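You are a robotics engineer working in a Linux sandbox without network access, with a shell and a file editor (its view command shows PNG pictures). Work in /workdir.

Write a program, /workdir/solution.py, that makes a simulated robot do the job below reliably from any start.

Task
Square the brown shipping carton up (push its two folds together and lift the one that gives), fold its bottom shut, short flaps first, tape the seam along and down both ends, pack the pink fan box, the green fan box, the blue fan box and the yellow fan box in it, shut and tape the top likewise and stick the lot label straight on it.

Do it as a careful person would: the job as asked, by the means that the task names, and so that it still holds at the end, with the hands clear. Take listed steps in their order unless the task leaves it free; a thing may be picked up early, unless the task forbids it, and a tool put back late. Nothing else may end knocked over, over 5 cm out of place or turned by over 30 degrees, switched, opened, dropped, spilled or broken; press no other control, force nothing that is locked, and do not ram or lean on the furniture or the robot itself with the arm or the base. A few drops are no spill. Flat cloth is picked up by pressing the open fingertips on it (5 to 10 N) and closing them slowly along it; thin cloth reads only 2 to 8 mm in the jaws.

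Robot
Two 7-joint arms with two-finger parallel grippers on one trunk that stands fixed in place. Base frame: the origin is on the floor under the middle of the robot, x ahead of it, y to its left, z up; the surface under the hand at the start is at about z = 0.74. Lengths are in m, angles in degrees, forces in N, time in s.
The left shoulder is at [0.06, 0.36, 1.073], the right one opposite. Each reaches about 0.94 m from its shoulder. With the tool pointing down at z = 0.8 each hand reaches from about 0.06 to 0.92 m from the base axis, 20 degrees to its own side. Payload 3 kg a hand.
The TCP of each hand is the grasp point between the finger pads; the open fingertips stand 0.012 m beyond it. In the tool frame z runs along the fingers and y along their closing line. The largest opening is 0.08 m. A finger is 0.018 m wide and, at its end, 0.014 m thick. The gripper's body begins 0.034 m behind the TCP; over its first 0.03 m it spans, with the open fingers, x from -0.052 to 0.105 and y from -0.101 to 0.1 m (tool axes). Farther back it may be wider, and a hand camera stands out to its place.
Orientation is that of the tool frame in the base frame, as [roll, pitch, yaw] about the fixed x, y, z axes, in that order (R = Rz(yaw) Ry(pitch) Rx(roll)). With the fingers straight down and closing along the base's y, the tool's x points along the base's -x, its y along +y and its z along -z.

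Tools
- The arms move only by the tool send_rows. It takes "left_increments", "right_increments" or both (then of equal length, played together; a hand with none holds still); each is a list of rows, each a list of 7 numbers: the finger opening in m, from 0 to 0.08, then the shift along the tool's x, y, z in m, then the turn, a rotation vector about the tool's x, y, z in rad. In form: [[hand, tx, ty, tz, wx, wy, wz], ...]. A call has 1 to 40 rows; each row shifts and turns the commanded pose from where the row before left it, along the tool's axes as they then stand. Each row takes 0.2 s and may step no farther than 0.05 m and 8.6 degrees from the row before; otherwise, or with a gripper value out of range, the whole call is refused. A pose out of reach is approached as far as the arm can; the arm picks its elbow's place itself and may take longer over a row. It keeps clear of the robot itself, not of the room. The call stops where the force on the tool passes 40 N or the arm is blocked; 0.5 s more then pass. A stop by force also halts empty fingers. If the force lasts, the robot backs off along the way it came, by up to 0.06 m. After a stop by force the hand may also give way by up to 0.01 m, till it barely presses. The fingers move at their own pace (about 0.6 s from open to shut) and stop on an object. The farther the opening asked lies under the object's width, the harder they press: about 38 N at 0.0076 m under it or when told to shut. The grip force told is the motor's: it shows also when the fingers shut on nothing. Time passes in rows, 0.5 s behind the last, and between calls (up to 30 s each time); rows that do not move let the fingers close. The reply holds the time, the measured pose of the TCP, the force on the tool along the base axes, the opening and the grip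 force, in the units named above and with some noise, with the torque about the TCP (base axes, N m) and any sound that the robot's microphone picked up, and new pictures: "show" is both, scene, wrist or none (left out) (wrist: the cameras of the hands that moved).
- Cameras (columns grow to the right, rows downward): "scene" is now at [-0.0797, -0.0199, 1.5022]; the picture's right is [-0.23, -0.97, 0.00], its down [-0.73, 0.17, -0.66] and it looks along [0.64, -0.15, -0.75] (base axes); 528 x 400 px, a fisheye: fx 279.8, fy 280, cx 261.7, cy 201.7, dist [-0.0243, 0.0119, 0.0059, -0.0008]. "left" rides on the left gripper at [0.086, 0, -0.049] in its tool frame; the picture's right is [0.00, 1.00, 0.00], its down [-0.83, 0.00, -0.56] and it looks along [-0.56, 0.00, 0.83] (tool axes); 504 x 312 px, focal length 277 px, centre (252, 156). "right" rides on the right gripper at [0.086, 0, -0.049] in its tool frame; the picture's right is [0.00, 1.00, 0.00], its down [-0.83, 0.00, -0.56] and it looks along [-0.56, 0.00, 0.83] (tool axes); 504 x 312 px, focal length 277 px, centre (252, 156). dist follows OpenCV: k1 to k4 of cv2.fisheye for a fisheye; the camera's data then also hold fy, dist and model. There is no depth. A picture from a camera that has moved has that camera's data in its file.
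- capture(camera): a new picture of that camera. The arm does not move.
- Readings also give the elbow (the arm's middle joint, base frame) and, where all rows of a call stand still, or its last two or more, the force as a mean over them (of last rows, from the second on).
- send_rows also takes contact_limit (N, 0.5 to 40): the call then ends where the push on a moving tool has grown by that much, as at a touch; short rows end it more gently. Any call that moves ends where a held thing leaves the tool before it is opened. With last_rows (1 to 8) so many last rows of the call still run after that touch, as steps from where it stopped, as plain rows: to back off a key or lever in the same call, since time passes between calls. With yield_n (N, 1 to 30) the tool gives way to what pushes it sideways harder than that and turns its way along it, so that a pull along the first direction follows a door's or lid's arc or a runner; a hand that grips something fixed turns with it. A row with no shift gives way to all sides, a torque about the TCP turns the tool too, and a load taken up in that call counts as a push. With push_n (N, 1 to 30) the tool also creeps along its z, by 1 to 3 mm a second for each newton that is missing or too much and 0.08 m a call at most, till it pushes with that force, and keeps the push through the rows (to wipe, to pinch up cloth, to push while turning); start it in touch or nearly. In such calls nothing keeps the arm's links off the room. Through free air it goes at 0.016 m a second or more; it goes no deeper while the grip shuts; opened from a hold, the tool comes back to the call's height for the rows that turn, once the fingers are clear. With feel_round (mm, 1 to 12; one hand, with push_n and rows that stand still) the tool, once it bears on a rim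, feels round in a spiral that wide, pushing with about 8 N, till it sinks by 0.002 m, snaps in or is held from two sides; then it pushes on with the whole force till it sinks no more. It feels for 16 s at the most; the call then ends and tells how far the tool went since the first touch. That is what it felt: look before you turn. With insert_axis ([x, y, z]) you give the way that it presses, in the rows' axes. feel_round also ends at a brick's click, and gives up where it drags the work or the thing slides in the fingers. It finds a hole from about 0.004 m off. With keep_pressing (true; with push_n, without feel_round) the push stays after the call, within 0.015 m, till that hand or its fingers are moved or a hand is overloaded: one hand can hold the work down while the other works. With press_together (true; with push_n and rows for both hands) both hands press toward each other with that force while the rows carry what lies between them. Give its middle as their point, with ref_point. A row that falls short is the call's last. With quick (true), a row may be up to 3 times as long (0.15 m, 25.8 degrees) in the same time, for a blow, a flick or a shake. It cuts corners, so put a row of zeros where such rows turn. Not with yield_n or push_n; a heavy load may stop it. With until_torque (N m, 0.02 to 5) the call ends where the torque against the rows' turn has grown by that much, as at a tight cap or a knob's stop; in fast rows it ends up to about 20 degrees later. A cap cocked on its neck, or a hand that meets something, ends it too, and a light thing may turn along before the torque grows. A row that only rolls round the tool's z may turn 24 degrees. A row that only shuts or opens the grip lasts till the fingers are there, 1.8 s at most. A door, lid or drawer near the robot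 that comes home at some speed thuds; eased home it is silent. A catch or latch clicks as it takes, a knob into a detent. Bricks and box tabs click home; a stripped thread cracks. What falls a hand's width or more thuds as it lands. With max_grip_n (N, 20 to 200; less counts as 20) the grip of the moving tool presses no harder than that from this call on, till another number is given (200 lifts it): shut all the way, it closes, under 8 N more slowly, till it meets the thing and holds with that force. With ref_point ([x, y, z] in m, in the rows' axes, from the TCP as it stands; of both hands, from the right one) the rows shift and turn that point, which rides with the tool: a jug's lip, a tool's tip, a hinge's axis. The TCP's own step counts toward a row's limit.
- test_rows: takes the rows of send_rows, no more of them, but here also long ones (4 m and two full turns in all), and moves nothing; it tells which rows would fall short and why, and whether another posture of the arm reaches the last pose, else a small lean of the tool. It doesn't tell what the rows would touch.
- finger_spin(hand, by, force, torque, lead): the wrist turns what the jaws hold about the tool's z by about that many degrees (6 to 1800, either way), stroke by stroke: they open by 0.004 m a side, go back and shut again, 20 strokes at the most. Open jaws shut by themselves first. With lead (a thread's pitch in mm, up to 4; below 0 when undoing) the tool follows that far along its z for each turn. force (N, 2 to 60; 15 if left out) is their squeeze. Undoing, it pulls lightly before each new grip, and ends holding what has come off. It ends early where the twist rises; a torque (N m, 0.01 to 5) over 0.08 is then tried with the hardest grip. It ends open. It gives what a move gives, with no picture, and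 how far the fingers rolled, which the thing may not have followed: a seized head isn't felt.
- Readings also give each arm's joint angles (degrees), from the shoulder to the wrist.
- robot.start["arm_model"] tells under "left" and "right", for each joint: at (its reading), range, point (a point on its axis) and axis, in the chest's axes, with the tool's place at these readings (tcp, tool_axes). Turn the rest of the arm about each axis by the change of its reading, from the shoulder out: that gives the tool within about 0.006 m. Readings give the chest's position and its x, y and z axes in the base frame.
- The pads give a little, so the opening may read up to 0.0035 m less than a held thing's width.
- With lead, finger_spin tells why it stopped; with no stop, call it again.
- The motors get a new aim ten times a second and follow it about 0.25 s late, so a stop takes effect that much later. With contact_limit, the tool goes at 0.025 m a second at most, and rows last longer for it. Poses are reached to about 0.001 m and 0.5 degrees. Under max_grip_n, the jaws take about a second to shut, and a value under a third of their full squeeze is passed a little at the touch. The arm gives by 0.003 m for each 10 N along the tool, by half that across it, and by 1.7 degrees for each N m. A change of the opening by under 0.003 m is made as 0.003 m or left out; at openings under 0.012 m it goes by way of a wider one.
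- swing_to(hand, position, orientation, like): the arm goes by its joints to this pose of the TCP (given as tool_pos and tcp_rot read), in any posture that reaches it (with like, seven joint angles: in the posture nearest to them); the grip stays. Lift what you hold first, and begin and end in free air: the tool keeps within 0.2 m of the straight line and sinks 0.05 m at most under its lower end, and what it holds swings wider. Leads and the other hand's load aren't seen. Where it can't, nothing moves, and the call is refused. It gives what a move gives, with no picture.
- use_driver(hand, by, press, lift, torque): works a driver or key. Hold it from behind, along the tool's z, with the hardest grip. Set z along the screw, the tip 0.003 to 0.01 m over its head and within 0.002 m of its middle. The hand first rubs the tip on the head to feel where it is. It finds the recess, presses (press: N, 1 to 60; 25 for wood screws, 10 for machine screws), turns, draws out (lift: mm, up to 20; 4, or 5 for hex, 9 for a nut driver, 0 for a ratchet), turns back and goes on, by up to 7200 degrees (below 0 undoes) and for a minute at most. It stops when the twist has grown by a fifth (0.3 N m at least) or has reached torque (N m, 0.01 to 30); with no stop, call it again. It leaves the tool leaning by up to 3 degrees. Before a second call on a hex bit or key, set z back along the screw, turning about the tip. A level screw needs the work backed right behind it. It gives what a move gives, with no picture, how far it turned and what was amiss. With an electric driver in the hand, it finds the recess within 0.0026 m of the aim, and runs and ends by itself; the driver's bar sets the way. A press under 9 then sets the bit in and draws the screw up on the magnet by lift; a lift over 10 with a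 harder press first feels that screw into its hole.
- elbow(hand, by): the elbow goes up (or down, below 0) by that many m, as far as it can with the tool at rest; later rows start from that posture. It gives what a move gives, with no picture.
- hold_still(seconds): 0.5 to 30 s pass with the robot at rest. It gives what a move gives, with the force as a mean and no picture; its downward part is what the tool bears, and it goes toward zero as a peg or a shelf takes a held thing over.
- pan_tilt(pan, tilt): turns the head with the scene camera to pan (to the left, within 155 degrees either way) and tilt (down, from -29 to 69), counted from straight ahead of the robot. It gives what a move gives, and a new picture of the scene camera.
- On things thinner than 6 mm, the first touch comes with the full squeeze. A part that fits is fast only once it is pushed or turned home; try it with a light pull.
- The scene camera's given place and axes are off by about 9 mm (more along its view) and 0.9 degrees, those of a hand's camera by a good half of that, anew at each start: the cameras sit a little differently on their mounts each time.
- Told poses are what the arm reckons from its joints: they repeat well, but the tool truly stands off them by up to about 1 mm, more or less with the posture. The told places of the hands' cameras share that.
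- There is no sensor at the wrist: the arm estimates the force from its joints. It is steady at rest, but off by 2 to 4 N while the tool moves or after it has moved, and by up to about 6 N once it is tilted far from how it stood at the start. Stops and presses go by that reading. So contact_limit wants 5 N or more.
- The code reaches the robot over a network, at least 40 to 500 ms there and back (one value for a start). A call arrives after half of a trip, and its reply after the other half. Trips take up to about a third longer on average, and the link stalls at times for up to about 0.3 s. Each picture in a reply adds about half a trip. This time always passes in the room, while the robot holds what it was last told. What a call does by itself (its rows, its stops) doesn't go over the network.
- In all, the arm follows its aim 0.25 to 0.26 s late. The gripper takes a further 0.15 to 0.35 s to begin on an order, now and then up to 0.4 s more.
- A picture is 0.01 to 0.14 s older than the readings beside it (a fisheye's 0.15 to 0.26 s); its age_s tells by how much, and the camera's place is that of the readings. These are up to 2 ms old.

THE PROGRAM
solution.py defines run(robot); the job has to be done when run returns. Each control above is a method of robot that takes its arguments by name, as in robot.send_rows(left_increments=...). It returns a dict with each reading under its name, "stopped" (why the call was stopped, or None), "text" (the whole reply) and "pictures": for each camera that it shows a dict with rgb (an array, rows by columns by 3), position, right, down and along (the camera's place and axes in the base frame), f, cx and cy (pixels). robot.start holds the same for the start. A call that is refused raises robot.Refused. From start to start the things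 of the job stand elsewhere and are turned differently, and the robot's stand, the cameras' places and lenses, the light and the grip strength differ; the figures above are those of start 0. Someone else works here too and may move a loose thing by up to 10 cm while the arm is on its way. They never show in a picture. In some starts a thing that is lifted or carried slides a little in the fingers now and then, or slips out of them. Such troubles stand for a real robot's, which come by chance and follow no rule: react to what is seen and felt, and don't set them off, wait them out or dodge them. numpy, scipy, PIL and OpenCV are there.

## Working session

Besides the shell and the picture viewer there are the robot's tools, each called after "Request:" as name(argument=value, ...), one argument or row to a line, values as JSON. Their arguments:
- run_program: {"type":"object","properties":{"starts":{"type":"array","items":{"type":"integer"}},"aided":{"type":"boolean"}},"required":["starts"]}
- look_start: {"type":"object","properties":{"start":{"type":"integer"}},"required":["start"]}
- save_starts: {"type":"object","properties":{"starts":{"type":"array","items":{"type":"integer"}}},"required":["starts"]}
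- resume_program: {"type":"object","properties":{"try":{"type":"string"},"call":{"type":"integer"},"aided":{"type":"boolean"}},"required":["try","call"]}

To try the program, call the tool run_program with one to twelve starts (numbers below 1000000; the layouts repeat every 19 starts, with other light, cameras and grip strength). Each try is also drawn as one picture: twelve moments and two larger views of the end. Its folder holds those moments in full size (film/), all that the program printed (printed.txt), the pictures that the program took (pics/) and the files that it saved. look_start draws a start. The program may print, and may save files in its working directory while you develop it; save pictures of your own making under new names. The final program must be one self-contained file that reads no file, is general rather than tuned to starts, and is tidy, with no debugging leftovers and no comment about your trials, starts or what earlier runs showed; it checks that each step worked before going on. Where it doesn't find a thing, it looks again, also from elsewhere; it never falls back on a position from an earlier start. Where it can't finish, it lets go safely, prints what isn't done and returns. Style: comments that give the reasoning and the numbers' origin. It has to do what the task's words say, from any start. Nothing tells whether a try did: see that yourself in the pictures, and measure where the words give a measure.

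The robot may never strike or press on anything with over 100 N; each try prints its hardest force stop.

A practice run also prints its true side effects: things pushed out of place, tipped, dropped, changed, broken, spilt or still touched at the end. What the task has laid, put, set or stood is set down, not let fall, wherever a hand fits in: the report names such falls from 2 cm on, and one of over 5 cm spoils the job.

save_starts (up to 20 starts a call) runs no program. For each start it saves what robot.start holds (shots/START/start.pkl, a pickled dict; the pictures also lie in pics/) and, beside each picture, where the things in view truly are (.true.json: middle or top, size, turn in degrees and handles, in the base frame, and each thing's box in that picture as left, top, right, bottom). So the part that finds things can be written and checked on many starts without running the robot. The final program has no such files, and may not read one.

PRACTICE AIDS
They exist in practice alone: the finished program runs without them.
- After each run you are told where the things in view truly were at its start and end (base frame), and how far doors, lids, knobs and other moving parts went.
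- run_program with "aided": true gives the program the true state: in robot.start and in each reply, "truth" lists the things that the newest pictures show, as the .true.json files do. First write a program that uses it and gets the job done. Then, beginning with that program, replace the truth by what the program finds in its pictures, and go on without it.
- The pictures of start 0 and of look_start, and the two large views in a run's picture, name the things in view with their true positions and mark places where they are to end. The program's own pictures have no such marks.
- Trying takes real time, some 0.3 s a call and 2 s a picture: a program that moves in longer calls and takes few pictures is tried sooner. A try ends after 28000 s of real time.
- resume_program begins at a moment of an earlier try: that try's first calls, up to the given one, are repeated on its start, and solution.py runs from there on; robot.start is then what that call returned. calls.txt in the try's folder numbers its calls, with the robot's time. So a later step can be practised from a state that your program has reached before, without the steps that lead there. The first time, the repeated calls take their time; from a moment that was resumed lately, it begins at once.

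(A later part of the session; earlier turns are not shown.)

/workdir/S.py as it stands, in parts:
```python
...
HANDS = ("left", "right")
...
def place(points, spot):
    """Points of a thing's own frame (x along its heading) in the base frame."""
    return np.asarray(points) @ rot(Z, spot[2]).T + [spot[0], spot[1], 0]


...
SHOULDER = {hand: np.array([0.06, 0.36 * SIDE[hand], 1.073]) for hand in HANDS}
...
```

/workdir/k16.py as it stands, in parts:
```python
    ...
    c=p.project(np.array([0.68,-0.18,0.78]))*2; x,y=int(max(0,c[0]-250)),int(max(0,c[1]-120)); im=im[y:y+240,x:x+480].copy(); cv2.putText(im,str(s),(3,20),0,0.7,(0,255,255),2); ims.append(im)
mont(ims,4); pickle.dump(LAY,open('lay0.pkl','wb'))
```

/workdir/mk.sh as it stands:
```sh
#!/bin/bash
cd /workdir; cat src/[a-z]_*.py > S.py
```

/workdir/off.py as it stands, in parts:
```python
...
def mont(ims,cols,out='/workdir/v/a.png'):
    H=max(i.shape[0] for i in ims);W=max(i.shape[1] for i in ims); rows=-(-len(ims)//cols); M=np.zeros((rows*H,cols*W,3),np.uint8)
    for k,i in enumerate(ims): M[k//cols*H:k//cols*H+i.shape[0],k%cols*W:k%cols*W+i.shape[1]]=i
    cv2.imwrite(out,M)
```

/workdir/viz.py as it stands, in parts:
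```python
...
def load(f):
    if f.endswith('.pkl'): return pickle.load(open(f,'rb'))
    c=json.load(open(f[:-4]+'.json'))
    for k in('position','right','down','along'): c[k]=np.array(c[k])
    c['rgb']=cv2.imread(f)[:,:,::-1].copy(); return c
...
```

```bash
cd /workdir; for f in e1.py e14.py e15.py e16.py e17.py e21.py e22.py e23.py e24.py e25.py lay.py last.sh tile.py viz.py; do echo "#### $f"; cat $f; done
```

```text
#### e1.py
def run(robot):
    b=Bot(robot)
    RL=frame([0,0,-1],x=[0,1,0]); RR=frame([0,0,-1],x=[0,-1,0])
    x=0.53; yl=0.035; yr=yl-0.41
    c=np.array([-0.009,0,0.012])
    pl=np.array([x,yl-0.001,0.7415]); pr=np.array([x,yr-0.0005,0.7415])
    L=lambda d:(pl-RL@c+d,RL,0.04); Rr=lambda d:(pr-RR@c+d,RR,0.04)
    b.move(left=L([0,0.01,0.12]),right=Rr([0,-0.01,0.12]))
    b.move(left=L([0,0.008,0.01]),right=Rr([0,-0.008,0.01]),step=0.02)
    b.move(left=L([0,0.008,0]),right=Rr([0,-0.008,0]),step=0.005)
    s=0.009
    b.move(left=L(-Y*s),right=Rr(Y*s),step=0.002); b.show('push')
    c2=np.array([-0.009,0,0.0])
    for a,s,tl,ll in ((4,.009,0,0),(10,.009,0,0),(15,.006,0,0),(25,.004,0,0),(40,.003,0,0),(50,.002,10,8),(60,0.002,20,17),(72,0.002,30,24)):
        t=np.radians(a)
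        sh=0.170*(1-np.cos(t))
        p=pr+np.array([0,s,0.006+0.170*np.sin(t)])
        R=rot(X,-tl)@RR; R2=rot(X,-ll)@RL
        q=pl+np.array([0,-sh-s,0.018*np.sin(np.radians(ll))])
        b.move(left=(q-R2@c,R2),right=(p-R@c2,R),step=0.004); b.show(a)
        if a>=60: print(angles(b.snap('scene')))
    p=p-Z*0.008
    b.move(right=(p-R@c2,R),step=0.004); b.show('down')
    q=q-R2@c
    b.move(left=[(q+Y*0.03+Z*0.005,R2),(q+Y*0.08+Z*0.1,R2),(q+Y*0.3+Z*0.25,DOWN)],step=0.02); b.show('away'); r=keep(b,'scene',f'sa'); print(angles(r))
    T=truth(r); a0=T['brown shipping carton left wall']['now']
    p0,R=b.pose('right'); o=np.array([0,T['brown shipping carton']['centre'][1]-0.12,0.7435])
    def at(a,pre): 
        v=rot(X,-(a-a0))@(p0-o); u=unit(v*[0,1,1]); return o+v-u*pre
    for a in (80,90,100,110,120,130,140,150):
        b.move(right=(at(a,0.005),R),step=0.005); b.show(a)
        if a>=140 or a==100: print(angles(b.snap('scene')))
    b.move(right=[(at(a,-0.003),R) for a in (140,130,120,110,100,90)]+[(at(80,-0.04),R)],step=0.006); print(angles(b.snap('scene')))
    b.move(right=([0.5,-0.45,1.05],DOWN)); print(angles(keep(b,'scene','a')))
#### e14.py
def run(robot):
    b=Bot(robot)
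    c=np.array([0.541,-0.163,0.8285]); C=np.array([0.52,-0.2,0]); a=70; f=np.cross(az(a),Z)
    turn(b,c-X*0.02+Z*0.061,90,C+f*0.061+Z*(0.8765+0.02),a)
    print(A(b)); carton(b)
    short2(b,C,a,0.923,True)
    long2(b,C,a,0.927); carton(b)
    H=lambda h:hold_pose(C,a,0.929,h)
    b.move(left=[H(0.14),H(0.07)]); JJ(b,'hold')
    b.move(left=H(0.005),step=0.008); F(b,'h'); print(A(b))
    b.move(left=H(-0.004),step=0.002); F(b,'h'); print(A(b)); keep(b,'scene','hold'); keep(b,'left','holdl')
    gun_pick(b,np.array([0.589,-0.511,0.769]),10); gun_state(b); keep(b,'right','gun')
#### e15.py
def run(robot):
    b=Bot(robot)
    C=np.array([0.5215,-0.2015,0]); a=70; f=np.cross(az(a),Z)
    H=lambda h,*k:hold_pose(C,a,0.929,h,0.055,*k)
    go(b,'left',H(0.16,35,20)); b.move(left=H(0.07,35,20))
    b.move(left=H(-0.008,35,20),step=0.006)
    b.move(left=[H(-0.008,42,25),H(-0.008,50,31),H(-0.008,57,36),H(-0.014,57,36)],ang=3,step=0.003); F(b,'h',['left'])
    g0=np.array([0.589,-0.511,0.769])
    gun_pick(b,g0,10); dl,r=gun_state(b)
    tape(b,C,a,0.929,dl,r)
    dl,r=gun_state(b)
    gun_back(b,g0,10,dl,r)
    b.move(right=([0.5,-0.5,1.1],DOWN)); carton(b)
    b.move(left=(C+az(a)*0.25+Z*1.02,rot(az(a-90),-20)@down(a-180+30))); keep(b,'left','lw'); go(b,'left',(np.array([0.5,0.2,1.1]),DOWN))
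    b.move(right=(C-az(a)*0.25+Z*1.02,rot(az(a-90),20)@down(a-30))); keep(b,'right','rw'); go(b,'right',(np.array([0.5,-0.5,1.1]),DOWN))
#### e16.py
def run(robot):
    b=Bot(robot)
    C=np.array([0.5215,-0.203,0]); a=70; e=az(a); f=np.cross(e,Z)
    turn(b,C+f*0.013+Z*0.889,a,C+f*0.060+Z*0.823,a,27); carton(b)
    go(b,'right',(np.array([0.5,-0.5,1.1]),DOWN)); print(A(b))
    c,a2,T=cpose(b); print(c,a2); C=C*0+[*(2*np.array(T[P_[:-1]]['centre'])-c)[:2],0]; print(C); e=az(a2); f=np.cross(e,Z)
    R=frame(-Z,y=e)
    go(b,'left',(C+f*0.027+Z*1.05,R)); keep(b,'left','in0'); keep(b,'scene','s0')
    T=truth(b.snap('scene')); print({k:v for k,v in T.items() if 'inside' in k or k==P_[:-1]})
    at=lambda de,df,z=0.78:(C+e*de+f*(0.027+df)+Z*z,R,0.05)
    b.move(left=at(0,0,0.95)); b.move(left=at(0,0),step=0.01); F(b,'in',['left']); JJ(b); print(A(b)); keep(b,'left','in1')
    for de,df in ((0,0.015),(0,-0.015),(0,0),(0.03,0),(-0.03,0),(0,0)):
        b.move(left=at(de,df),step=0.004); F(b,(de,df),['left']); print(A(b))
    b.move(left=at(0,0,1.0),step=0.02); print(A(b))
#### e17.py
def run(robot):
    b=Bot(robot)
    C=np.array([0.5217,-0.2057,0]); a=71
    B=[((0.51,0.115),0),((0.643,0.307),76),((0.512,0.334),163),((0.744,0.33),-110)]
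    for i,(c,yaw) in enumerate(B):
        s=(-1,1,-1,1)[i]
        P=lambda de,th,*k:in_pose(C,a,s*de,s*th,*k)
        box_pick(b,c,yaw,off=0.014)
        go(b,'left',P(0.014,13,1.0))
        b.move(left=P(0.014,13,0.84),step=0.012); F(b,'in',['left'])
        b.move(left=[P(0.027,13,0.825),P(0.027,13,0.783)],step=0.006); F(b,'low',['left']); JJ(b)
        b.move(left=[P(0.027,13,0.783,0.058)]*4); 
        b.move(left=[P(0.022,13,0.81),P(0.0,0,0.83)],step=0.008); F(b,'out',['left']); boxes(b,C,a); keep(b,'left',f'p{i}')
        if i<2:
            b.move(left=[P(-0.012,0,0.82,0.0)]*4); b.move(left=P(-0.012,0,0.777,0.0,0.024),step=0.008); F(b,'beside',['left'])
            b.move(left=[P(-0.012+0.028*t,0,0.777,0.08*t,0.024) for t in np.linspace(0,1,11)[1:]]+[P(0.016,0,0.777,0.08,0.024)]*2); F(b,'pushed',['left'])
            b.move(left=P(0.0,0,0.80,0.07),step=0.01); boxes(b,C,a)
        b.move(left=P(0,0,1.0),step=0.03); keep(b,'left',f'o{i}')
    print(A(b))
#### e21.py
def run(robot):
    b=Bot(robot)
    C=np.array([0.521,-0.205,0]); a=71; e=az(a); f=np.cross(e,Z)
    H=lambda s,*k:corner_hand(s,C,a,0.841,*k)
    def both(L,**k): return b.move(left=[H(1,*q) for q in L],right=[H(-1,*q) for q in L],**k)
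    def log(tag):
        T=truth(b.snap('scene')); L=b.last; M=np.array([e,f,Z])
        print(tag,[T[P_+n]['now'] if P_+n in T else None for n in('front top flap','back top flap','left top flap','right top flap')],T[P_[:-1]]['centre'],T[P_[:-1]]['yaw'],T[P_[:-1]]['tilt'],*[M@L[h+'_contact_force'] for h in('left','right')],L['left_opening'])
    np.set_printoptions(precision=1)
    b.move(left=(b.cmd['left'][0]+e*0.15+Z*0.05,None))
    fi=0.023; hi=-0.008
    for s,h in((1,'left'),(-1,'right')): go(b,h,H(s,-0.08,0.2,fi,-25),-70)
    both([(-0.03,0.1,fi,-25),(-0.015,0.05,fi,-25)]); log('free')
    both([(0.0,0.05,fi,-25),(0.02,0.045,fi,-25),(0.024,0.03,fi,-25),(0.024,0.01,fi,-25),(0.024,hi,fi,-25)],step=0.005); log('short')
    both([(0.024,hi,fi,-25-18*min(1,t*2),0.08-0.06*t) for t in np.linspace(0,1,16)[1:]]); log('pinch')
    f0,h0=fi+0.034*cosd(43),hi+0.034*sind(43)
    both([(0.024,h0,f0,-43+36*min(1,t*1.6),0.02+0.044*t,True) for t in np.linspace(0,1,13)[1:]]); log('open')
    both([(0.024,0.004,f0-0.003,-7,0.064,True)],step=0.003); log('85'); JJ(b)
    b.call('hold_still',seconds=6)
    both([(0.024,0.03,0.055,-7,0.064,True),(0.0,0.08,0.06,-7,0.064,True),(-0.05,0.15,0.05,-7,0.064,True),(-0.08,0.22,0.05,-7,0.064,True)],step=0.01); log('free')
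    at=lambda s,*k:flap_hand(C,a,0.843,s,*k)
    go(b,'right',up(at(1,30,0.062,0.02),Z*0.1-e*0.1))
    b.move(right=[up(at(1,30,0.062,0.02),Z*0.1),at(1,35,0.062,0.0)])
    b.move(right=[at(1,*k) for k in [(50,),(60,),(66,0.05),(75,0.05),(85,0.05),(90,0.05,-0.006)]],step=0.008); log('anchor')
    go(b,'left',up(at(-1,0,0.062,0.03),Z*0.1+e*0.1))
    b.move(left=[up(at(-1,0,0.062,0.02),Z*0.1),at(-1,0,0.062,0.02)])
    b.move(left=[at(-1,k) for k in range(0,31,10)],step=0.008); log('30')
    b.move(left=[at(-1,*k) for k in [(40,),(50,),(60,),(66,0.047),(75,0.047),(86,0.047)]],step=0.008); log('86')
    b.call('hold_still',seconds=10)
    b.move(left=up(at(-1,84,0.047),Z*0.1-f*0.03),right=up(at(1,84,0.047),Z*0.1+f*0.03),step=0.015); log('end')
    b.move(right=(b.cmd['right'][0]-e*0.2+Z*0.05,None)); go(b,'right',(np.array([0.5,-0.52,1.1]),down(10)))
#### e22.py
def run(robot):
    b=Bot(robot)
    C=np.array([0.513,-0.2018,0]); a=70.3; f=np.cross(az(a),Z); top=0.845
    H=lambda h,*k:hold_pose(C,a,top,h,0.055,*k)
    go(b,'left',H(0.16,35,20)); b.move(left=H(0.07,35,20))
    b.move(left=H(-0.008,35,20),step=0.006)
    b.move(left=[H(-0.008,42,25),H(-0.008,50,31),H(-0.008,57,36),H(-0.014,57,36)],ang=3,step=0.003); F(b,'h',['left'])
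    g0=np.array([0.585,-0.515,0.769])
    gun_pick(b,g0,10); dl,r=gun_state(b)
    tape(b,C,a,top,dl,r,leg=0.043)
    dl,r=gun_state(b)
    gun_back(b,g0,10,dl,r)
    b.move(right=([0.5,-0.5,1.1],DOWN)); print(A(b))
    b.move(left=(C+az(a)*0.25+Z*0.92,rot(az(a-90),-30)@down(a-180+10))); keep(b,'left','lw'); go(b,'left',(np.array([0.5,0.2,1.1]),DOWN))
    b.move(right=(C-az(a)*0.25+Z*0.92,rot(az(a-90),30)@down(a-10))); keep(b,'right','rw'); go(b,'right',(np.array([0.5,-0.5,1.1]),DOWN))
#### e23.py
def run(robot):
    b=Bot(robot)
    L=np.array([0.695,0.13,0.815]); u=az(0); E=L-u*0.057; T=E+u*0.015+Z*0.006
    H=lambda d,th=36,o=0.04:lab_hand(T+d,u,th,o,-1)
    go2(b,'left',H(-u*0.04+Z*0.12))
    b.move(left=[H(-u*0.04+Z*0.1),H(-u*0.035)],step=0.02); F(b,'pre',['left'])
    b.move(left=H(0*u),step=0.006); F(b,'at',['left']); JJ(b)
    b.move(left=[H(0*u,36,0.0)]*5); F(b,'shut',['left'])
    for i,s in enumerate((0.02,0.04,0.06,0.08,0.10,0.115)):
        ph=50
        d=u*s*(1-cosd(ph))+Z*s*sind(ph)
        b.move(left=H(d,min(42,36+s*400),0.0),step=0.004); F(b,s,['left'])
    b.move(left=H(d+Z*0.06-u*0.03,42,0.0),step=0.01); print(lab(b)); JJ(b)
    C=np.array([0.513,-0.2018,0.8455]); a=70.3; e=az(a); f=np.cross(e,Z); M=C+f*0.043
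    K=lambda s,th,o=0.0,d=0:lab_hand(M+e*(0.042-s*(1-cosd(th)))+Z*(s*sind(th))+d,-e,th,o,-1)
    go2(b,'left',K(0.099,55,0,Z*0.1)); print(lab(b)); keep(b,'left','l0')
    def P(de,h,o=0.03,lean=25):
        R=frame(-Z*cosd(lean)+e*sind(lean),x=-e); return M+e*de+Z*h-R@[0.009,0,0.012],R,o
    go2(b,'right',P(-0.1,0.1)); keep(b,'right','r0')
    b.move(left=K(0.099,55,0,Z*0.015),step=0.02); print(lab(b)); keep(b,'right','r1'); keep(b,'left','l1'); keep(b,'scene','s1')
#### e24.py
def run(robot):
    b=Bot(robot); b.open['left']=0.0
    C=np.array([0.513,-0.2018,0.8455]); a=70.3; e=az(a); f=np.cross(e,Z); M=C+f*0.043
    K=lambda s,th,o=0.0,d=0,ph=None:lab_hand(M+e*(-0.057+0.099-s*(1-cosd(ph or th)))+Z*(s*sind(ph or th))+d,-e,th,o,-1)
    go2(b,'left',K(0.099,55,0,Z*0.1)); print(lab(b)); keep(b,'left','l0')
    def P(de,h,o=0.03,lean=25):
        R=frame(-Z*cosd(lean)+e*sind(lean),x=-e); return M+e*de+Z*h-R@[0.009,0,0.012],R,o
    go2(b,'right',P(-0.1,0.1)); keep(b,'right','r0')
    b.move(left=K(0.099,55,0,Z*0.015),step=0.02); print(lab(b)); keep(b,'right','r1'); keep(b,'left','l1'); keep(b,'scene','s1')
    b.move(left=K(0.099,55,0,ph=62),step=0.004); print(lab(b)); F(b,'touch',['left']); keep(b,'left','l2')
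    b.move(left=[K(0.099-0.01*k,55,0,ph=62-3*k) for k in range(1,5)],step=0.004); print(lab(b)); F(b,'lay',['left']); keep(b,'left','l3'); keep(b,'right','r3')
#### e25.py
def run(robot):
    b=Bot(robot); b.open['left']=0.0
    C=np.array([0.513,-0.2018,0.8455]); a=70.3; e=az(a); f=np.cross(e,Z); M=C+f*0.043
    K=lambda de,h,th,o=0.0:lab_hand(M+e*de+Z*h,-e,th,o,-1)
    def P(de,h,o=0.03,lean=25):
        R=frame(-Z*cosd(lean)+e*sind(lean),x=-e); return M+e*de+Z*h-R@[0.009,0,0.012],R,o
    b.move(left=[K(0.026,0.032,55),K(0.032,0.022,55)],step=0.003); print(lab(b)); keep(b,'left','l0'); F(b,'low')
    b.move(right=[P(-0.08,0.04),P(-0.052,0.012)],step=0.02); F(b,'pre')
    b.move(right=P(-0.052,-0.003),step=0.003); F(b,'tack'); keep(b,'left','l1'); keep(b,'right','r1')
    b.move(right=[P(-0.052,0.005),P(-0.03,0.005),P(-0.03,-0.003)],step=0.004); F(b,'tack'); JJ(b)
    b.move(left=[K(0.032,0.022,55,0.014)]*5); keep(b,'left','l2'); F(b,'open')
    b.move(left=K(0.055,0.022,55,0.014),step=0.003); keep(b,'left','l3'); F(b,'back'); print(lab(b))
    b.move(left=K(0.09,0.03,55,0.014),step=0.004); keep(b,'left','l4'); F(b,'back'); print(lab(b)); keep(b,'right','r4')
    b.move(left=K(0.2,0.15,55,0.014))
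    for de in (-0.01,0.01,0.03,0.045):
        b.move(right=[(b.cmd['right'][0]+Z*0.012,None),P(de,0.012),P(de,-0.003)],step=0.005); F(b,de,['right'])
    b.move(right=P(0.0,0.1),step=0.02); print(lab(b)); keep(b,'right','r5'); keep(b,'left','l5'); print(A(b))
#### lay.py
import json,glob,numpy as np
def things(s):
    T={}
    for f in sorted(glob.glob(f'shots/{s}/pics/*.true.json')):
        t=json.load(open(f)); t=t if isinstance(t,list) else t.get('things',t)
        for x in t: T.setdefault(x['name'],x)
    return T
if __name__=='__main__':
    names=set()
    for s in range(19):
        T=things(s); names|=set(T)
        g=lambda n:(f"{T[n]['centre'][0]:.2f},{T[n]['centre'][1]:5.2f},{T[n]['yaw']:4.0f}" if n in T else ' '*15)
        print(f'{s:2d}',*[g(n)+' |' for n in('brown shipping carton','red tape gun','label feeder','pink fan box','green fan box','blue fan box','yellow fan box')],[ (n[:8],g(n)) for n in T if 'leaf' in n or 'instr' in n])
    print([n for n in names if 'carton ' not in n])
#### last.sh
#!/bin/bash
ls -d /workdir/runs/* | tail -1
#### tile.py
import sys,cv2,numpy as np
out=sys.argv[1]; cols=int(sys.argv[2]); sc=float(sys.argv[3]); fs=sys.argv[4:]
ims=[]
for f in fs:
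    flip=f.endswith('@')
    f=f.rstrip('@')
    im=cv2.imread(f)
    if flip: im=im[::-1,::-1].copy()
    im=cv2.resize(im,None,fx=sc,fy=sc,interpolation=cv2.INTER_CUBIC if sc>1 else cv2.INTER_AREA)
    cv2.putText(im,f.split('/')[-1][:-4],(3,14),0,0.5,(0,255,255),1)
    ims.append(im)
H=max(i.shape[0] for i in ims);W=max(i.shape[1] for i in ims)
rows=-(-len(ims)//cols)
M=np.zeros((rows*H,cols*W,3),np.uint8)
for k,i in enumerate(ims): M[k//cols*H:k//cols*H+i.shape[0],k%cols*W:k%cols*W+i.shape[1]]=i
cv2.imwrite(out,M)
#### viz.py
import numpy as np, cv2, pickle, json
def load(f):
    if f.endswith('.pkl'): return pickle.load(open(f,'rb'))
    c=json.load(open(f[:-4]+'.json'))
    for k in('position','right','down','along'): c[k]=np.array(c[k])
    c['rgb']=cv2.imread(f)[:,:,::-1].copy(); return c
def project(c,P):
    d=np.asarray(P,float)-c['position']; x=d@c['right']; y=d@c['down']; z=d@c['along']
    if c.get('model')=='fisheye':
        r=np.hypot(x,y); th=np.arctan2(r,z); k=c['dist']; t=th*(1+k[0]*th**2+k[1]*th**4+k[2]*th**6+k[3]*th**8); s=t/np.maximum(r,1e-9)
        return np.stack([c['cx']+c['f']*x*s,c['cy']+c['fy']*y*s],-1)
    z=np.maximum(z,1e-6)
    return np.stack([c['cx']+c['f']*x/z,c['cy']+c['f']*y/z],-1)
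def ortho(c,o,ex,ey,xr,yr,res,grid=0.01):
    """picture of plane o+x*ex+y*ey; x to the right, y up"""
    xs=np.arange(xr[0],xr[1],res); ys=np.arange(yr[1],yr[0],-res)
    P=np.asarray(o)+xs[None,:,None]*np.asarray(ex)+ys[:,None,None]*np.asarray(ey)
    uv=project(c,P).astype(np.float32)
    im=cv2.remap(c['rgb'],uv[...,0],uv[...,1],cv2.INTER_CUBIC)[:,:,::-1].copy()
    if grid:
        ov=im.copy()
        for k in range(int(np.ceil(xr[0]/grid)),int(xr[1]/grid)+1):
            u=int(round((k*grid-xr[0])/res)); cv2.line(ov,(u,0),(u,im.shape[0]),(0,255,255) if k%5==0 else (200,200,200),1)
            if k%5==0 or grid/res>35: cv2.putText(im,f'{k*grid*1000:.0f}',(u+2,12),0,0.4,(0,255,255),1);cv2.putText(ov,f'{k*grid*1000:.0f}',(u+2,12),0,0.4,(0,255,255),1)
        for k in range(int(np.ceil(yr[0]/grid)),int(yr[1]/grid)+1):
            v=int(round((yr[1]-k*grid)/res)); cv2.line(ov,(0,v),(im.shape[1],v),(0,255,255) if k%5==0 else (200,200,200),1)
            if k%5==0 or grid/res>35: cv2.putText(im,f'{k*grid*1000:.0f}',(2,v-2),0,0.4,(0,255,255),1);cv2.putText(ov,f'{k*grid*1000:.0f}',(2,v-2),0,0.4,(0,255,255),1)
        im=cv2.addWeighted(im,0.7,ov,0.3,0)
    return im
```

```bash
cd /workdir; ls runs | tail -30; ls runs/060_start4 | head -40; python3 lay.py; nproc; free -g
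```

```text
035_start4
036_start4
037_start4
038_start4
039_start4
040_start4
041_start4
042_start4
043_start4
044_start4
045_start4
046_start4
047_start4
048_start4
049_start4
050_start4
051_start4
052_start4
053_start4
054_start4
055_start4
056_start4
057_start4
058_start4
059_start4
060_start4
061_start0
061_start16
061_start2
061_start6
calls.txt
film
film.png
l0.pkl
l0.png
l1.pkl
l1.png
l2.pkl
l2.png
l3.pkl
l3.png
l4.pkl
l4.png
l5.pkl
l5.png
pics
printed.txt
r1.pkl
r1.png
r4.pkl
r4.png
r5.pkl
r5.png
solution.py
 0                 |                 | 0.79,-0.16, -75 | 0.61,-0.12,-167 | 0.51,-0.02,   9 | 0.65, 0.09, 178 | 0.85, 0.09, -49 | []
 1 0.46,-0.14, -88 |                 | 0.70,-0.04, -76 | 0.40, 0.06, 102 | 0.54, 0.06,  -1 | 0.53, 0.20,  21 | 0.72, 0.13,-143 | [('leaflet', '0.89,-0.25, -88')]
 2                 |                 | 0.80, 0.01, -65 | 0.57,-0.05, 172 | 0.56, 0.04, -10 | 0.63, 0.21, -40 | 0.84, 0.19, -49 | [('leaflet', '0.99,-0.40, -90')]
 3                 |                 | 0.71, 0.08, -84 | 0.44, 0.09,   3 | 0.60, 0.10, -99 | 0.51, 0.21, 102 | 0.65, 0.31, 150 | [('leaflet', '0.89,-0.30, -87')]
 4 0.55,-0.09, -90 |                 | 0.72, 0.13, -90 | 0.51, 0.12,   0 | 0.64, 0.31,  76 | 0.51, 0.33, 163 | 0.74, 0.33,-110 | []
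 5 0.68,-0.14,-107 |                 | 0.84, 0.10, -79 | 0.56, 0.05, -16 | 0.67, 0.16,   3 | 0.65, 0.30,  -6 | 0.81, 0.33,-134 | []
 6 0.67,-0.17, -61 |                 | 0.82, 0.07,-115 | 0.65, 0.04,  21 | 0.61, 0.17, 146 | 0.62, 0.34, 123 | 0.86, 0.21,  -4 | []
 7 0.56,-0.31, -83 |                 | 0.77,-0.09, -64 | 0.53,-0.12,   0 | 0.54, 0.02,-157 | 0.56, 0.17,-159 | 0.77, 0.08, -47 | []
 8 0.64,-0.30, -75 | 0.69,-0.68,  -3 |                 | 0.65,-0.11,-179 | 0.51,-0.04, -13 | 0.62, 0.09,-164 | 0.82, 0.07,-160 | []
 9 0.59,-0.14, -90 |                 | 0.77, 0.08, -90 | 0.56, 0.07,   0 | 0.56, 0.14,   2 | 0.56, 0.29,-121 | 0.69, 0.22,  57 | []
10 0.60,-0.27,-100 |                 | 0.80,-0.08,-107 | 0.53,-0.03,   8 | 0.66, 0.00, -80 | 0.56, 0.18, 121 | 0.75, 0.17,-128 | []
11 0.56,-0.14, -72 | 0.60,-0.50,  24 |                 | 0.53, 0.04,  14 | 0.53, 0.17,-177 | 0.54, 0.27,-157 | 0.69, 0.32, -75 | []
12                 |                 | 0.73,-0.06,-118 | 0.44, 0.10, 125 | 0.47,-0.03, -13 | 0.60, 0.22,  -1 | 0.76, 0.13,-173 | []
13 0.59,-0.17, -85 |                 |                 | 0.48, 0.05,   6 | 0.47, 0.14,  -6 | 0.52, 0.29,-111 | 0.70, 0.21,  10 | [('leaflet', '0.90,-0.37, -98')]
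14                 |                 | 0.77, 0.08, -90 | 0.59, 0.06, 149 | 0.80, 0.27, -15 | 0.48, 0.26, -62 | 0.62, 0.31, 162 | [('leaflet', '0.99,-0.25, -90')]
15 0.59,-0.25, -81 |                 |                 | 0.69,-0.04,-171 | 0.69, 0.05,   1 | 0.60, 0.21, 145 | 0.84, 0.18, 107 | []
16                 | 0.50,-0.54,   9 | 0.64, 0.04, -78 | 0.43, 0.01, -11 | 0.47, 0.10,   6 | 0.57, 0.19,-166 | 0.81, 0.13, -78 | []
17 0.63,-0.23, -88 |                 | 0.79,-0.02,-116 | 0.52,-0.00,  30 | 0.58, 0.14,  -2 | 0.63, 0.25, 162 | 0.83, 0.14, -14 | []
18 0.63,-0.18, -60 | 0.69,-0.55,  19 |                 | 0.57, 0.04, -25 | 0.57, 0.19, 179 | 0.60, 0.33, 153 | 0.81, 0.27, -42 | []
['pink fan box', 'green fan box', 'brown shipping carton', 'label feeder', 'leaflet', 'lot label', 'yellow fan box', 'blue fan box', 'red tape gun']
2
               total        used        free      shared  buff/cache   available
Mem:               3           0           3           0           0           3
Swap:              0           0           0
```

View /workdir/start0/pics/000_scene.png

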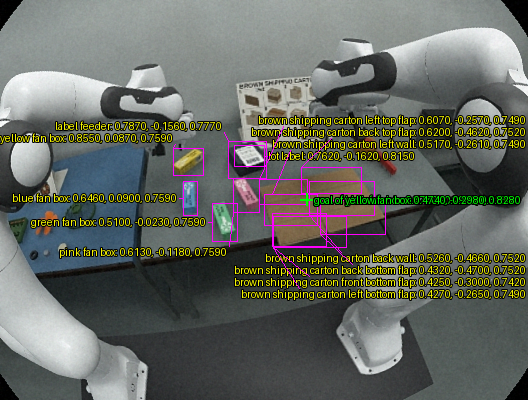

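```bash
cd /workdir; ./mk.sh; cat k16.py; cat > k19.py <<'EOF'
from off import *
import lay
L=pickle.load(open('lay0.pkl','rb'))
def plan_img(polys,tag,sc=330):
    im=np.full((int(0.8*sc),int(1.4*sc),3),255,np.uint8)
    T=lambda P:np.int32(np.stack([(0.55-P[...,1])*sc,(1.05-P[...,0])*sc],-1)*8)
    for P,c in polys: cv2.polylines(im,[T(np.asarray(P))],True,c,1,cv2.LINE_AA,3)
    for h in HANDS: cv2.circle(im,tuple(int(v) for v in T(SHOULDER[h])),int(0.75*sc*8),(200,200,200),1,cv2.LINE_AA,3)
    cv2.putText(im,tag,(3,14),0,0.5,(0,0,0),1); cv2.rectangle(im,(0,0),(im.shape[1]-1,im.shape[0]-1),(0,0,0)); return im
def rect(spot,a0,a1,b0,b1): return place([(a0,b0,0),(a1,b0,0),(a1,b1,0),(a0,b1,0)],spot)
def layout_polys(table,th):
    c,g,l,lf,*B=th
    P=[(rect(table,0,0.7,-1.28,0),(0,0,0)),(rect(c,-.206,.206,-.1365,.1365),(20,90,150)),(rect(c,.035,.035,-.1365,.1365),(20,90,150)),(rect(g,-.152,.155,-.06,.065),(0,0,255)),(rect(g,-.152,-0.03,-.026,-.006),(0,0,255)),(rect(l,-.057,.057,-.038,.038),(100,100,100)),(rect(l,-.028,.085,-.06,.06),(0,0,0)),(rect(lf,0,.13,-.21,.21),(100,100,100))]
    return P+[(rect(b,-.065,.065,-.0225,.0225),k) for b,k in zip(B,[(200,100,255),(0,180,0),(255,100,0),(0,200,220)]) if b is not None]
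if __name__=='__main__':
    print(L[0])
    mont([plan_img(layout_polys(*L[s]),str(s)) for s in range(19)],4)
EOF
python3 k19.py
```

```text
from off import *
import time,viz
from lay import things
ims=[];LAY={}
for s in range(19):
    t0=time.time(); P=start_pics(s); p=P['scene']; p.tag=str(s); tb=find_table(p)
    th=[find_flat_carton(p,tb),find_gun(p,tb),find_label(p,tb),find_leaflet(p,tb)]
    for c in BOX_COLOURS:
        try: th.append(find_box(c,p,tb))
        except Trouble: pass
    fit(th,[p]); 0 and print(s,tb.round(2),[round(t.match,2) for t in th],crease_side(th[0].spot,[p]),round(th[0].spot[2]),round(time.time()-t0,1))
    LAY[s]=(tb,[t.spot for t in th])
    im=draw(p,th,2,[grid(tb,[0],np.linspace(0,-1.2,20),TABLE)[0],grid(tb,np.linspace(0,.6,20),[0],TABLE)[:,0]],edges=False)
    c=p.project(np.array([0.68,-0.18,0.78]))*2; x,y=int(max(0,c[0]-250)),int(max(0,c[1]-120)); im=im[y:y+240,x:x+480].copy(); cv2.putText(im,str(s),(3,20),0,0.7,(0,255,255),2); ims.append(im)
mont(ims,4); pickle.dump(LAY,open('lay0.pkl','wb'))
(array([ 0.4165,  0.2804, -0.5   ]), [array([ 0.5163, -0.3837, 91.9579]), array([ 0.7345, -0.7195,  7.5714]), array([ 0.754 , -0.1656, 14.0379]), array([ 0.8816, -0.3782,  1.6169]), array([ 0.6087, -0.1212, 11.4384]), array([ 0.5048, -0.0249,  8.0028]), array([ 0.6424,  0.0876, -1.4522]), array([  0.8484,   0.0811, 130.4612])])
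```

View /workdir/v/a.png

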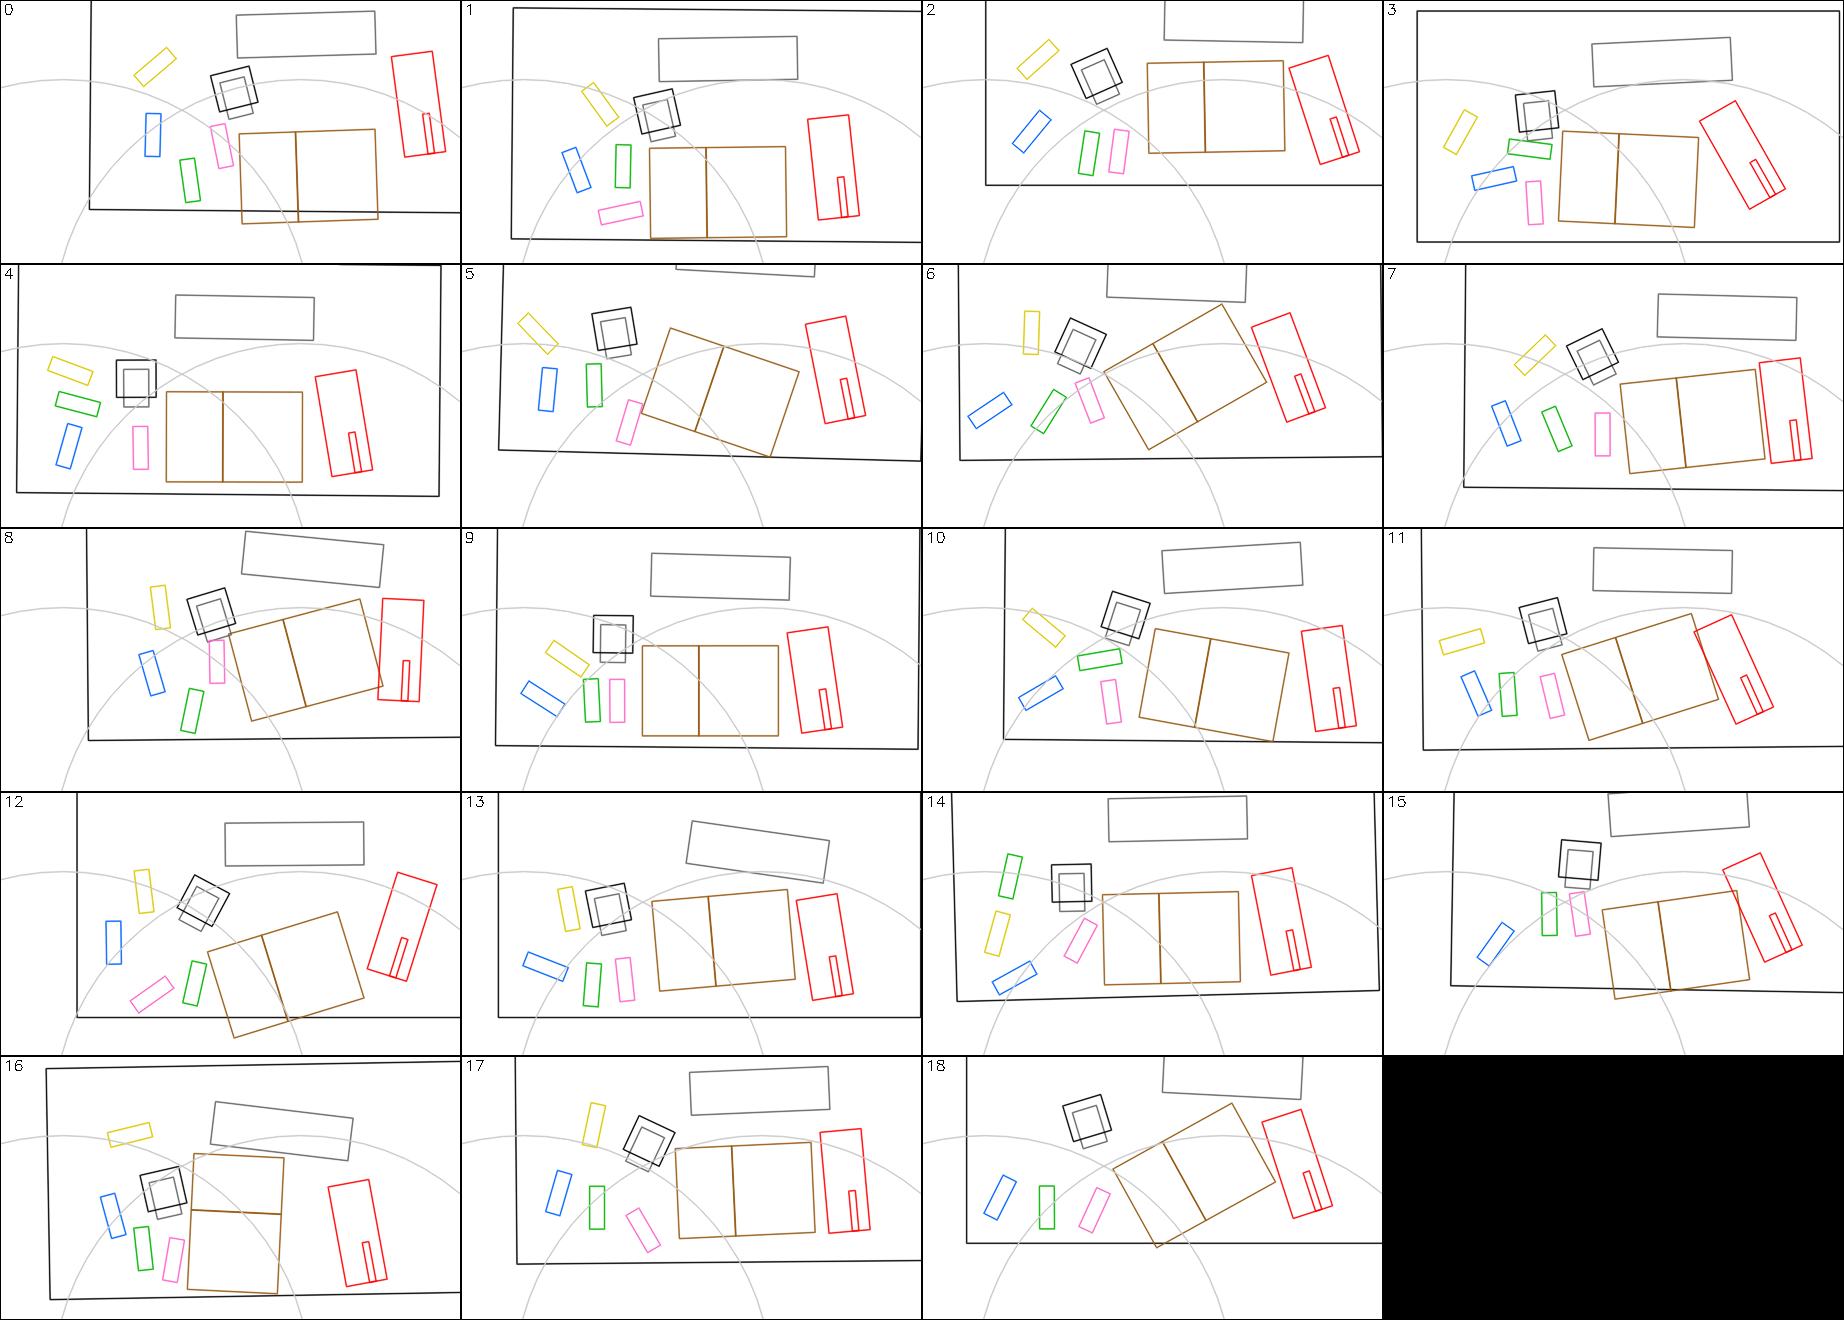

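```bash
cd /workdir; cat runs/060_start4/printed.txt | tail -20
```

```text
{'centre': [0.55, -0.229, 0.86], 'size': [0.076, 0.114, 0.0], 'yaw': 161.0, 'tilt': 0, 'foot_top_z': [0.844, 0.876]}
low | l [0.5659, -0.1807, 0.8785] F[-1.6, 1.4, 0.8] T[-0.48, 0.19, 0.1] o0.0003 | r [0.5204, -0.307, 0.9602] F[0.5, 0.1, -0.1] T[0.31, 0.27, 0.12] o0.0501
pre | l [0.566, -0.1806, 0.8785] F[-2.0, 0.6, 0.7] T[-0.55, 0.07, 0.17] o0.0003 | r [0.5369, -0.2628, 0.8722] F[-0.5, -0.2, -0.8] T[0.14, 0.06, 0.0] o0.03
tack | l [0.566, -0.1805, 0.8785] F[-2.7, 1.2, 1.6] T[-0.6, 0.02, 0.22] o0.0003 | r [0.537, -0.2629, 0.8601] F[-1.7, 0.4, 4.9] T[-0.04, 0.02, -0.01] o0.0297
tack | l [0.5666, -0.1799, 0.8785] F[-1.6, 0.4, 2.0] T[-0.4, -0.01, 0.25] o0.0003 | r [0.5446, -0.2424, 0.86] F[-1.1, -2.1, 7.6] T[0.09, 0.1, 0.17] o0.03
 L [ 40  43   3  89  46  44 -11] R [ -18   14   31  142   49   19 -105] t 834.7
open | l [0.5669, -0.1793, 0.877] F[-0.6, 2.1, -1.4] T[-0.32, 0.0, 0.21] o0.0143 | r [0.5446, -0.2424, 0.86] F[-1.3, -2.0, 7.5] T[0.09, 0.09, 0.15] o0.03
back | l [0.5748, -0.1578, 0.877] F[-0.8, 0.1, -0.9] T[-0.13, -0.09, 0.24] o0.0143 | r [0.5446, -0.2424, 0.86] F[-1.2, -2.0, 7.1] T[0.09, 0.08, 0.13] o0.03
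{'centre': [0.553, -0.221, 0.846], 'size': [0.076, 0.114, 0.0], 'yaw': 160.0, 'tilt': 0, 'foot_top_z': [0.844, 0.847]}
back | l [0.5857, -0.1244, 0.8857] F[0.6, 0.1, -1.2] T[-0.03, 0.17, 0.11] o0.0143 | r [0.5446, -0.2424, 0.86] F[-1.4, -2.2, 7.5] T[0.1, 0.1, 0.17] o0.03
{'centre': [0.553, -0.221, 0.846], 'size': [0.076, 0.114, 0.0], 'yaw': 160.0, 'tilt': 0, 'foot_top_z': [0.845, 0.847]}
-0.01 | r [0.5513, -0.2239, 0.86] F[-1.3, 0.0, 6.1] T[0.2, 0.22, 0.07] o0.0302
0.01 | r [0.5581, -0.2046, 0.8602] F[-2.0, 0.0, 4.1] T[0.15, 0.04, 0.0] o0.03
0.03 | r [0.5651, -0.1862, 0.8605] F[-3.1, -1.6, 4.3] T[0.23, 0.03, -0.01] o0.03
0.045 | r [0.5699, -0.1721, 0.8601] F[-2.1, -1.5, 3.6] T[0.36, 0.04, 0.09] o0.03
{'centre': [0.553, -0.221, 0.845], 'size': [0.076, 0.114, 0.0], 'yaw': 160.0, 'tilt': 0, 'foot_top_z': [0.845, 0.845]}
btf=90.2 bw=89.4 ftf=90.2 ltf=89.9 lw=90.6 C[0.595, -0.228, 0.792] -110.0 90 G[0.584, -0.516, 0.769] 10.0 0
```

```bash
cd /workdir; cut -c1-260 runs/013_start4/printed.txt | sed -e 's/\[-\?1[0-9][0-9]\.[0-9], [^]]*\]//g' | head -50; head -12 runs/060_start4/calls.txt | cut -c1-200; ls runs/053_start4/*.png; python3 tile.py v/b.png 2 1.5 runs/053_start4/lw.png runs/053_start4/rw.png runs/053_start4/t0.png runs/053_start4/s3.png 2>&1 | tail -1
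```

```text
push t 9.4 | l [0.5301, 0.0429, 0.7535]  F[-4.8, 24.8, 3.7] o0.04 g0.7 | r [0.5297, -0.3841, 0.7535]  F[-0.2, -21.4, -0.7] o0.04 g0.1
4 t 10.8 | l [0.5303, 0.0429, 0.7535]  F[-4.3, 24.7, 3.5] o0.04 g0.4 | r [0.5297, -0.3839, 0.7594]  F[0.7, -21.8, -1.4] o0.04 g0.6
10 t 12.7 | l [0.5309, 0.0417, 0.7536]  F[-2.9, 26.4, 4.1] o0.04 g0.3 | r [0.5302, -0.3833, 0.7773]  F[0.7, -18.6, 0.2] o0.04 g0.2
15 t 14.4 | l [0.5307, 0.0387, 0.7537]  F[-1.9, 19.7, 0.9] o0.04 g0.2 | r [0.53, -0.3839, 0.792]  F[0.6, -13.2, -0.2] o0.04 g0.1
25 t 16.8 | l [0.5299, 0.0277, 0.7535]  F[0.2, 15.6, 1.8] o0.04 g0.6 | r [0.5301, -0.3841, 0.8203]  F[0.5, -9.6, 1.7] o0.04 g0.1
40 t 19.6 | l [0.5303, 0.004, 0.7531]  F[0.6, 12.3, -1.8] o0.04 g0.3 | r [0.5305, -0.3841, 0.8579]  F[0.5, -6.9, 2.5] o0.04 g0.1
50 t 21.7 | l [0.53, -0.016, 0.7538]  F[-0.9, 9.6, -2.6] o0.04 g0.1 | r [0.5303, -0.3838, 0.8798]  F[1.2, -5.5, 1.3] o0.04 g0.2
60 t 23.8 | l [0.5294, -0.0397, 0.7549]  F[0.5, 7.8, -2.6] o0.0398 g0.1 | r [0.5301, -0.3833, 0.8976]  F[-0.4, -4.2, 0.3] o0.04 g0.5
left_wall=62.8 left_bottom=0.0 right_bottom=-0.0 back_wall=117.2 left_top=0.0 back_bottom=0.0 front_bottom=0.0 back_top=0.0 front_top=0.0 C[0.545, -0.172, 0.744] yaw-90.0 tilt1
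72 t 26.8 | l [0.5291, -0.0728, 0.756]  F[-1.0, 6.0, -1.6] o0.04 g0.1 | r [0.53, -0.3821, 0.9135]  F[1.1, -3.2, 0.3] o0.04 g0.5
left_wall=76.1 right_wall=76.1 left_bottom=0.0 right_bottom=-0.0 back_wall=103.9 left_top=0.0 back_bottom=0.0 front_bottom=0.0 back_top=0.0 C[0.545, -0.207, 0.745] yaw-90.0 tilt2
down t 28.8 | l [0.5289, -0.0726, 0.7564]  F[-1.4, 6.4, -2.1] o0.04 g0.0 | r [0.5309, -0.3827, 0.9108]  F[-0.3, -6.9, 15.5] o0.04 g0.8
away t 34.0 | l [0.5291, 0.2266, 1.007]  F[-1.2, 1.1, -4.0] o0.04 g0.1 | r [0.5308, -0.3822, 0.9087]  F[1.3, -4.0, 10.1] o0.04 g0.1
right_wall=75.2 right_bottom=-0.0 back_wall=104.8 back_bottom=0.0 back_top=0.0 front_bottom=0.0 front_top=0.0 left_wall=75.2 C[0.545, -0.206, 0.742] yaw-90.0 tilt0
80 t 36.1 | l [0.5294, 0.2266, 1.0069]  F[-1.3, 1.2, -3.2] o0.04 g0.1 | r [0.5307, -0.3673, 0.9099]  F[-1.5, -3.7, 7.8] o0.04 g0.0
90 t 38.3 | l [0.5294, 0.2266, 1.0069]  F[-1.3, 1.2, -3.2] o0.04 g0.1 | r [0.5307, -0.3375, 0.9133]  F[-0.9, -1.5, 4.6] o0.04 g0.1
100 t 40.5 | l [0.5295, 0.2265, 1.0069]  F[-1.3, 1.2, -3.3] o0.04 g0.0 | r [0.5307, -0.3087, 0.9115]  F[0.6, -1.9, 2.5] o0.04 g0.0
right_bottom=-0.0 back_wall=80.6 back_bottom=0.0 back_top=0.0 front_bottom=0.0 front_top=0.0 left_wall=99.4 left_bottom=0.0 C[0.545, -0.203, 0.742] yaw-90.0 tilt0
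110 t 43.1 | l [0.5295, 0.2265, 1.0069]  F[-1.4, 1.2, -3.2] o0.04 g0.0 | r [0.5296, -0.2794, 0.9052]  F[-0.1, -1.3, 0.4] o0.04 g0.1
120 t 45.2 | l [0.5295, 0.2266, 1.0069]  F[-0.9, 0.8, -3.2] o0.04 g0.1 | r [0.5299, -0.2519, 0.895]  F[1.0, -1.5, -0.3] o0.04 g0.0
130 t 47.4 | l [0.5295, 0.2266, 1.0069]  F[-1.0, 0.9, -3.3] o0.04 g0.1 | r [0.5304, -0.2266, 0.8802]  F[0.6, -1.7, -0.5] o0.04 g0.0
140 t 49.6 | l [0.5294, 0.2266, 1.0069]  F[-1.1, 0.9, -3.3] o0.04 g0.0 | r [0.5298, -0.2043, 0.8609]  F[1.2, -3.7, 2.0] o0.04 g0.1
right_wall=135.0 right_bottom=-0.0 right_top=-0.0 back_wall=45.0 front_bottom=0.1 front_top=0.0 back_bottom=0.0 back_top=0.0 left_wall=135.0 C[0.543, -0.18, 0.742] yaw-90.0 tilt0
STOP stopped in row 6 (right hand): the force on the tool passed its limit at 53 N (the readings are from after the stop); the commanded pose is now the measured one []
150 t 52.3 | l [0.5295, 0.2265, 1.0069]  F[-0.6, 2.9, -1.8] o0.04 g0.1 | r [0.5327, -0.1942, 0.8537]  F[0.4, -1.8, 3.3] o0.04 g0.0
right_wall=135.0 right_bottom=-0.0 right_top=-0.0 front_bottom=0.1 back_wall=45.0 front_top=0.0 back_bottom=0.0 back_top=0.0 left_wall=135.0 C[0.541, -0.163, 0.742] yaw-90.0 tilt0
right_bottom=-0.0 back_wall=90.1 back_bottom=0.0 back_top=0.0 front_bottom=0.1 front_top=0.0 left_wall=89.9 C[0.541, -0.163, 0.742] yaw-90.0 tilt0
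right_bottom=-0.0 back_wall=90.1 left_wall=89.9 back_bottom=0.0 left_bottom=0.0 left_top=0.0 back_top=0.0 C[0.541, -0.163, 0.742] yaw-90.0 tilt0
1 3.3 s send_rows
2 5.4 s send_rows
3 6.7 s send_rows
4 9.4 s send_rows
5 10.8 s send_rows
6 12.7 s send_rows
7 14.4 s send_rows
8 16.8 s send_rows
9 19.6 s send_rows
10 21.7 s send_rows
11 23.8 s send_rows
12 24.1 s capture
runs/053_start4/film.png
runs/053_start4/lw.png
runs/053_start4/rw.png
runs/053_start4/s3.png
runs/053_start4/t2.png
```

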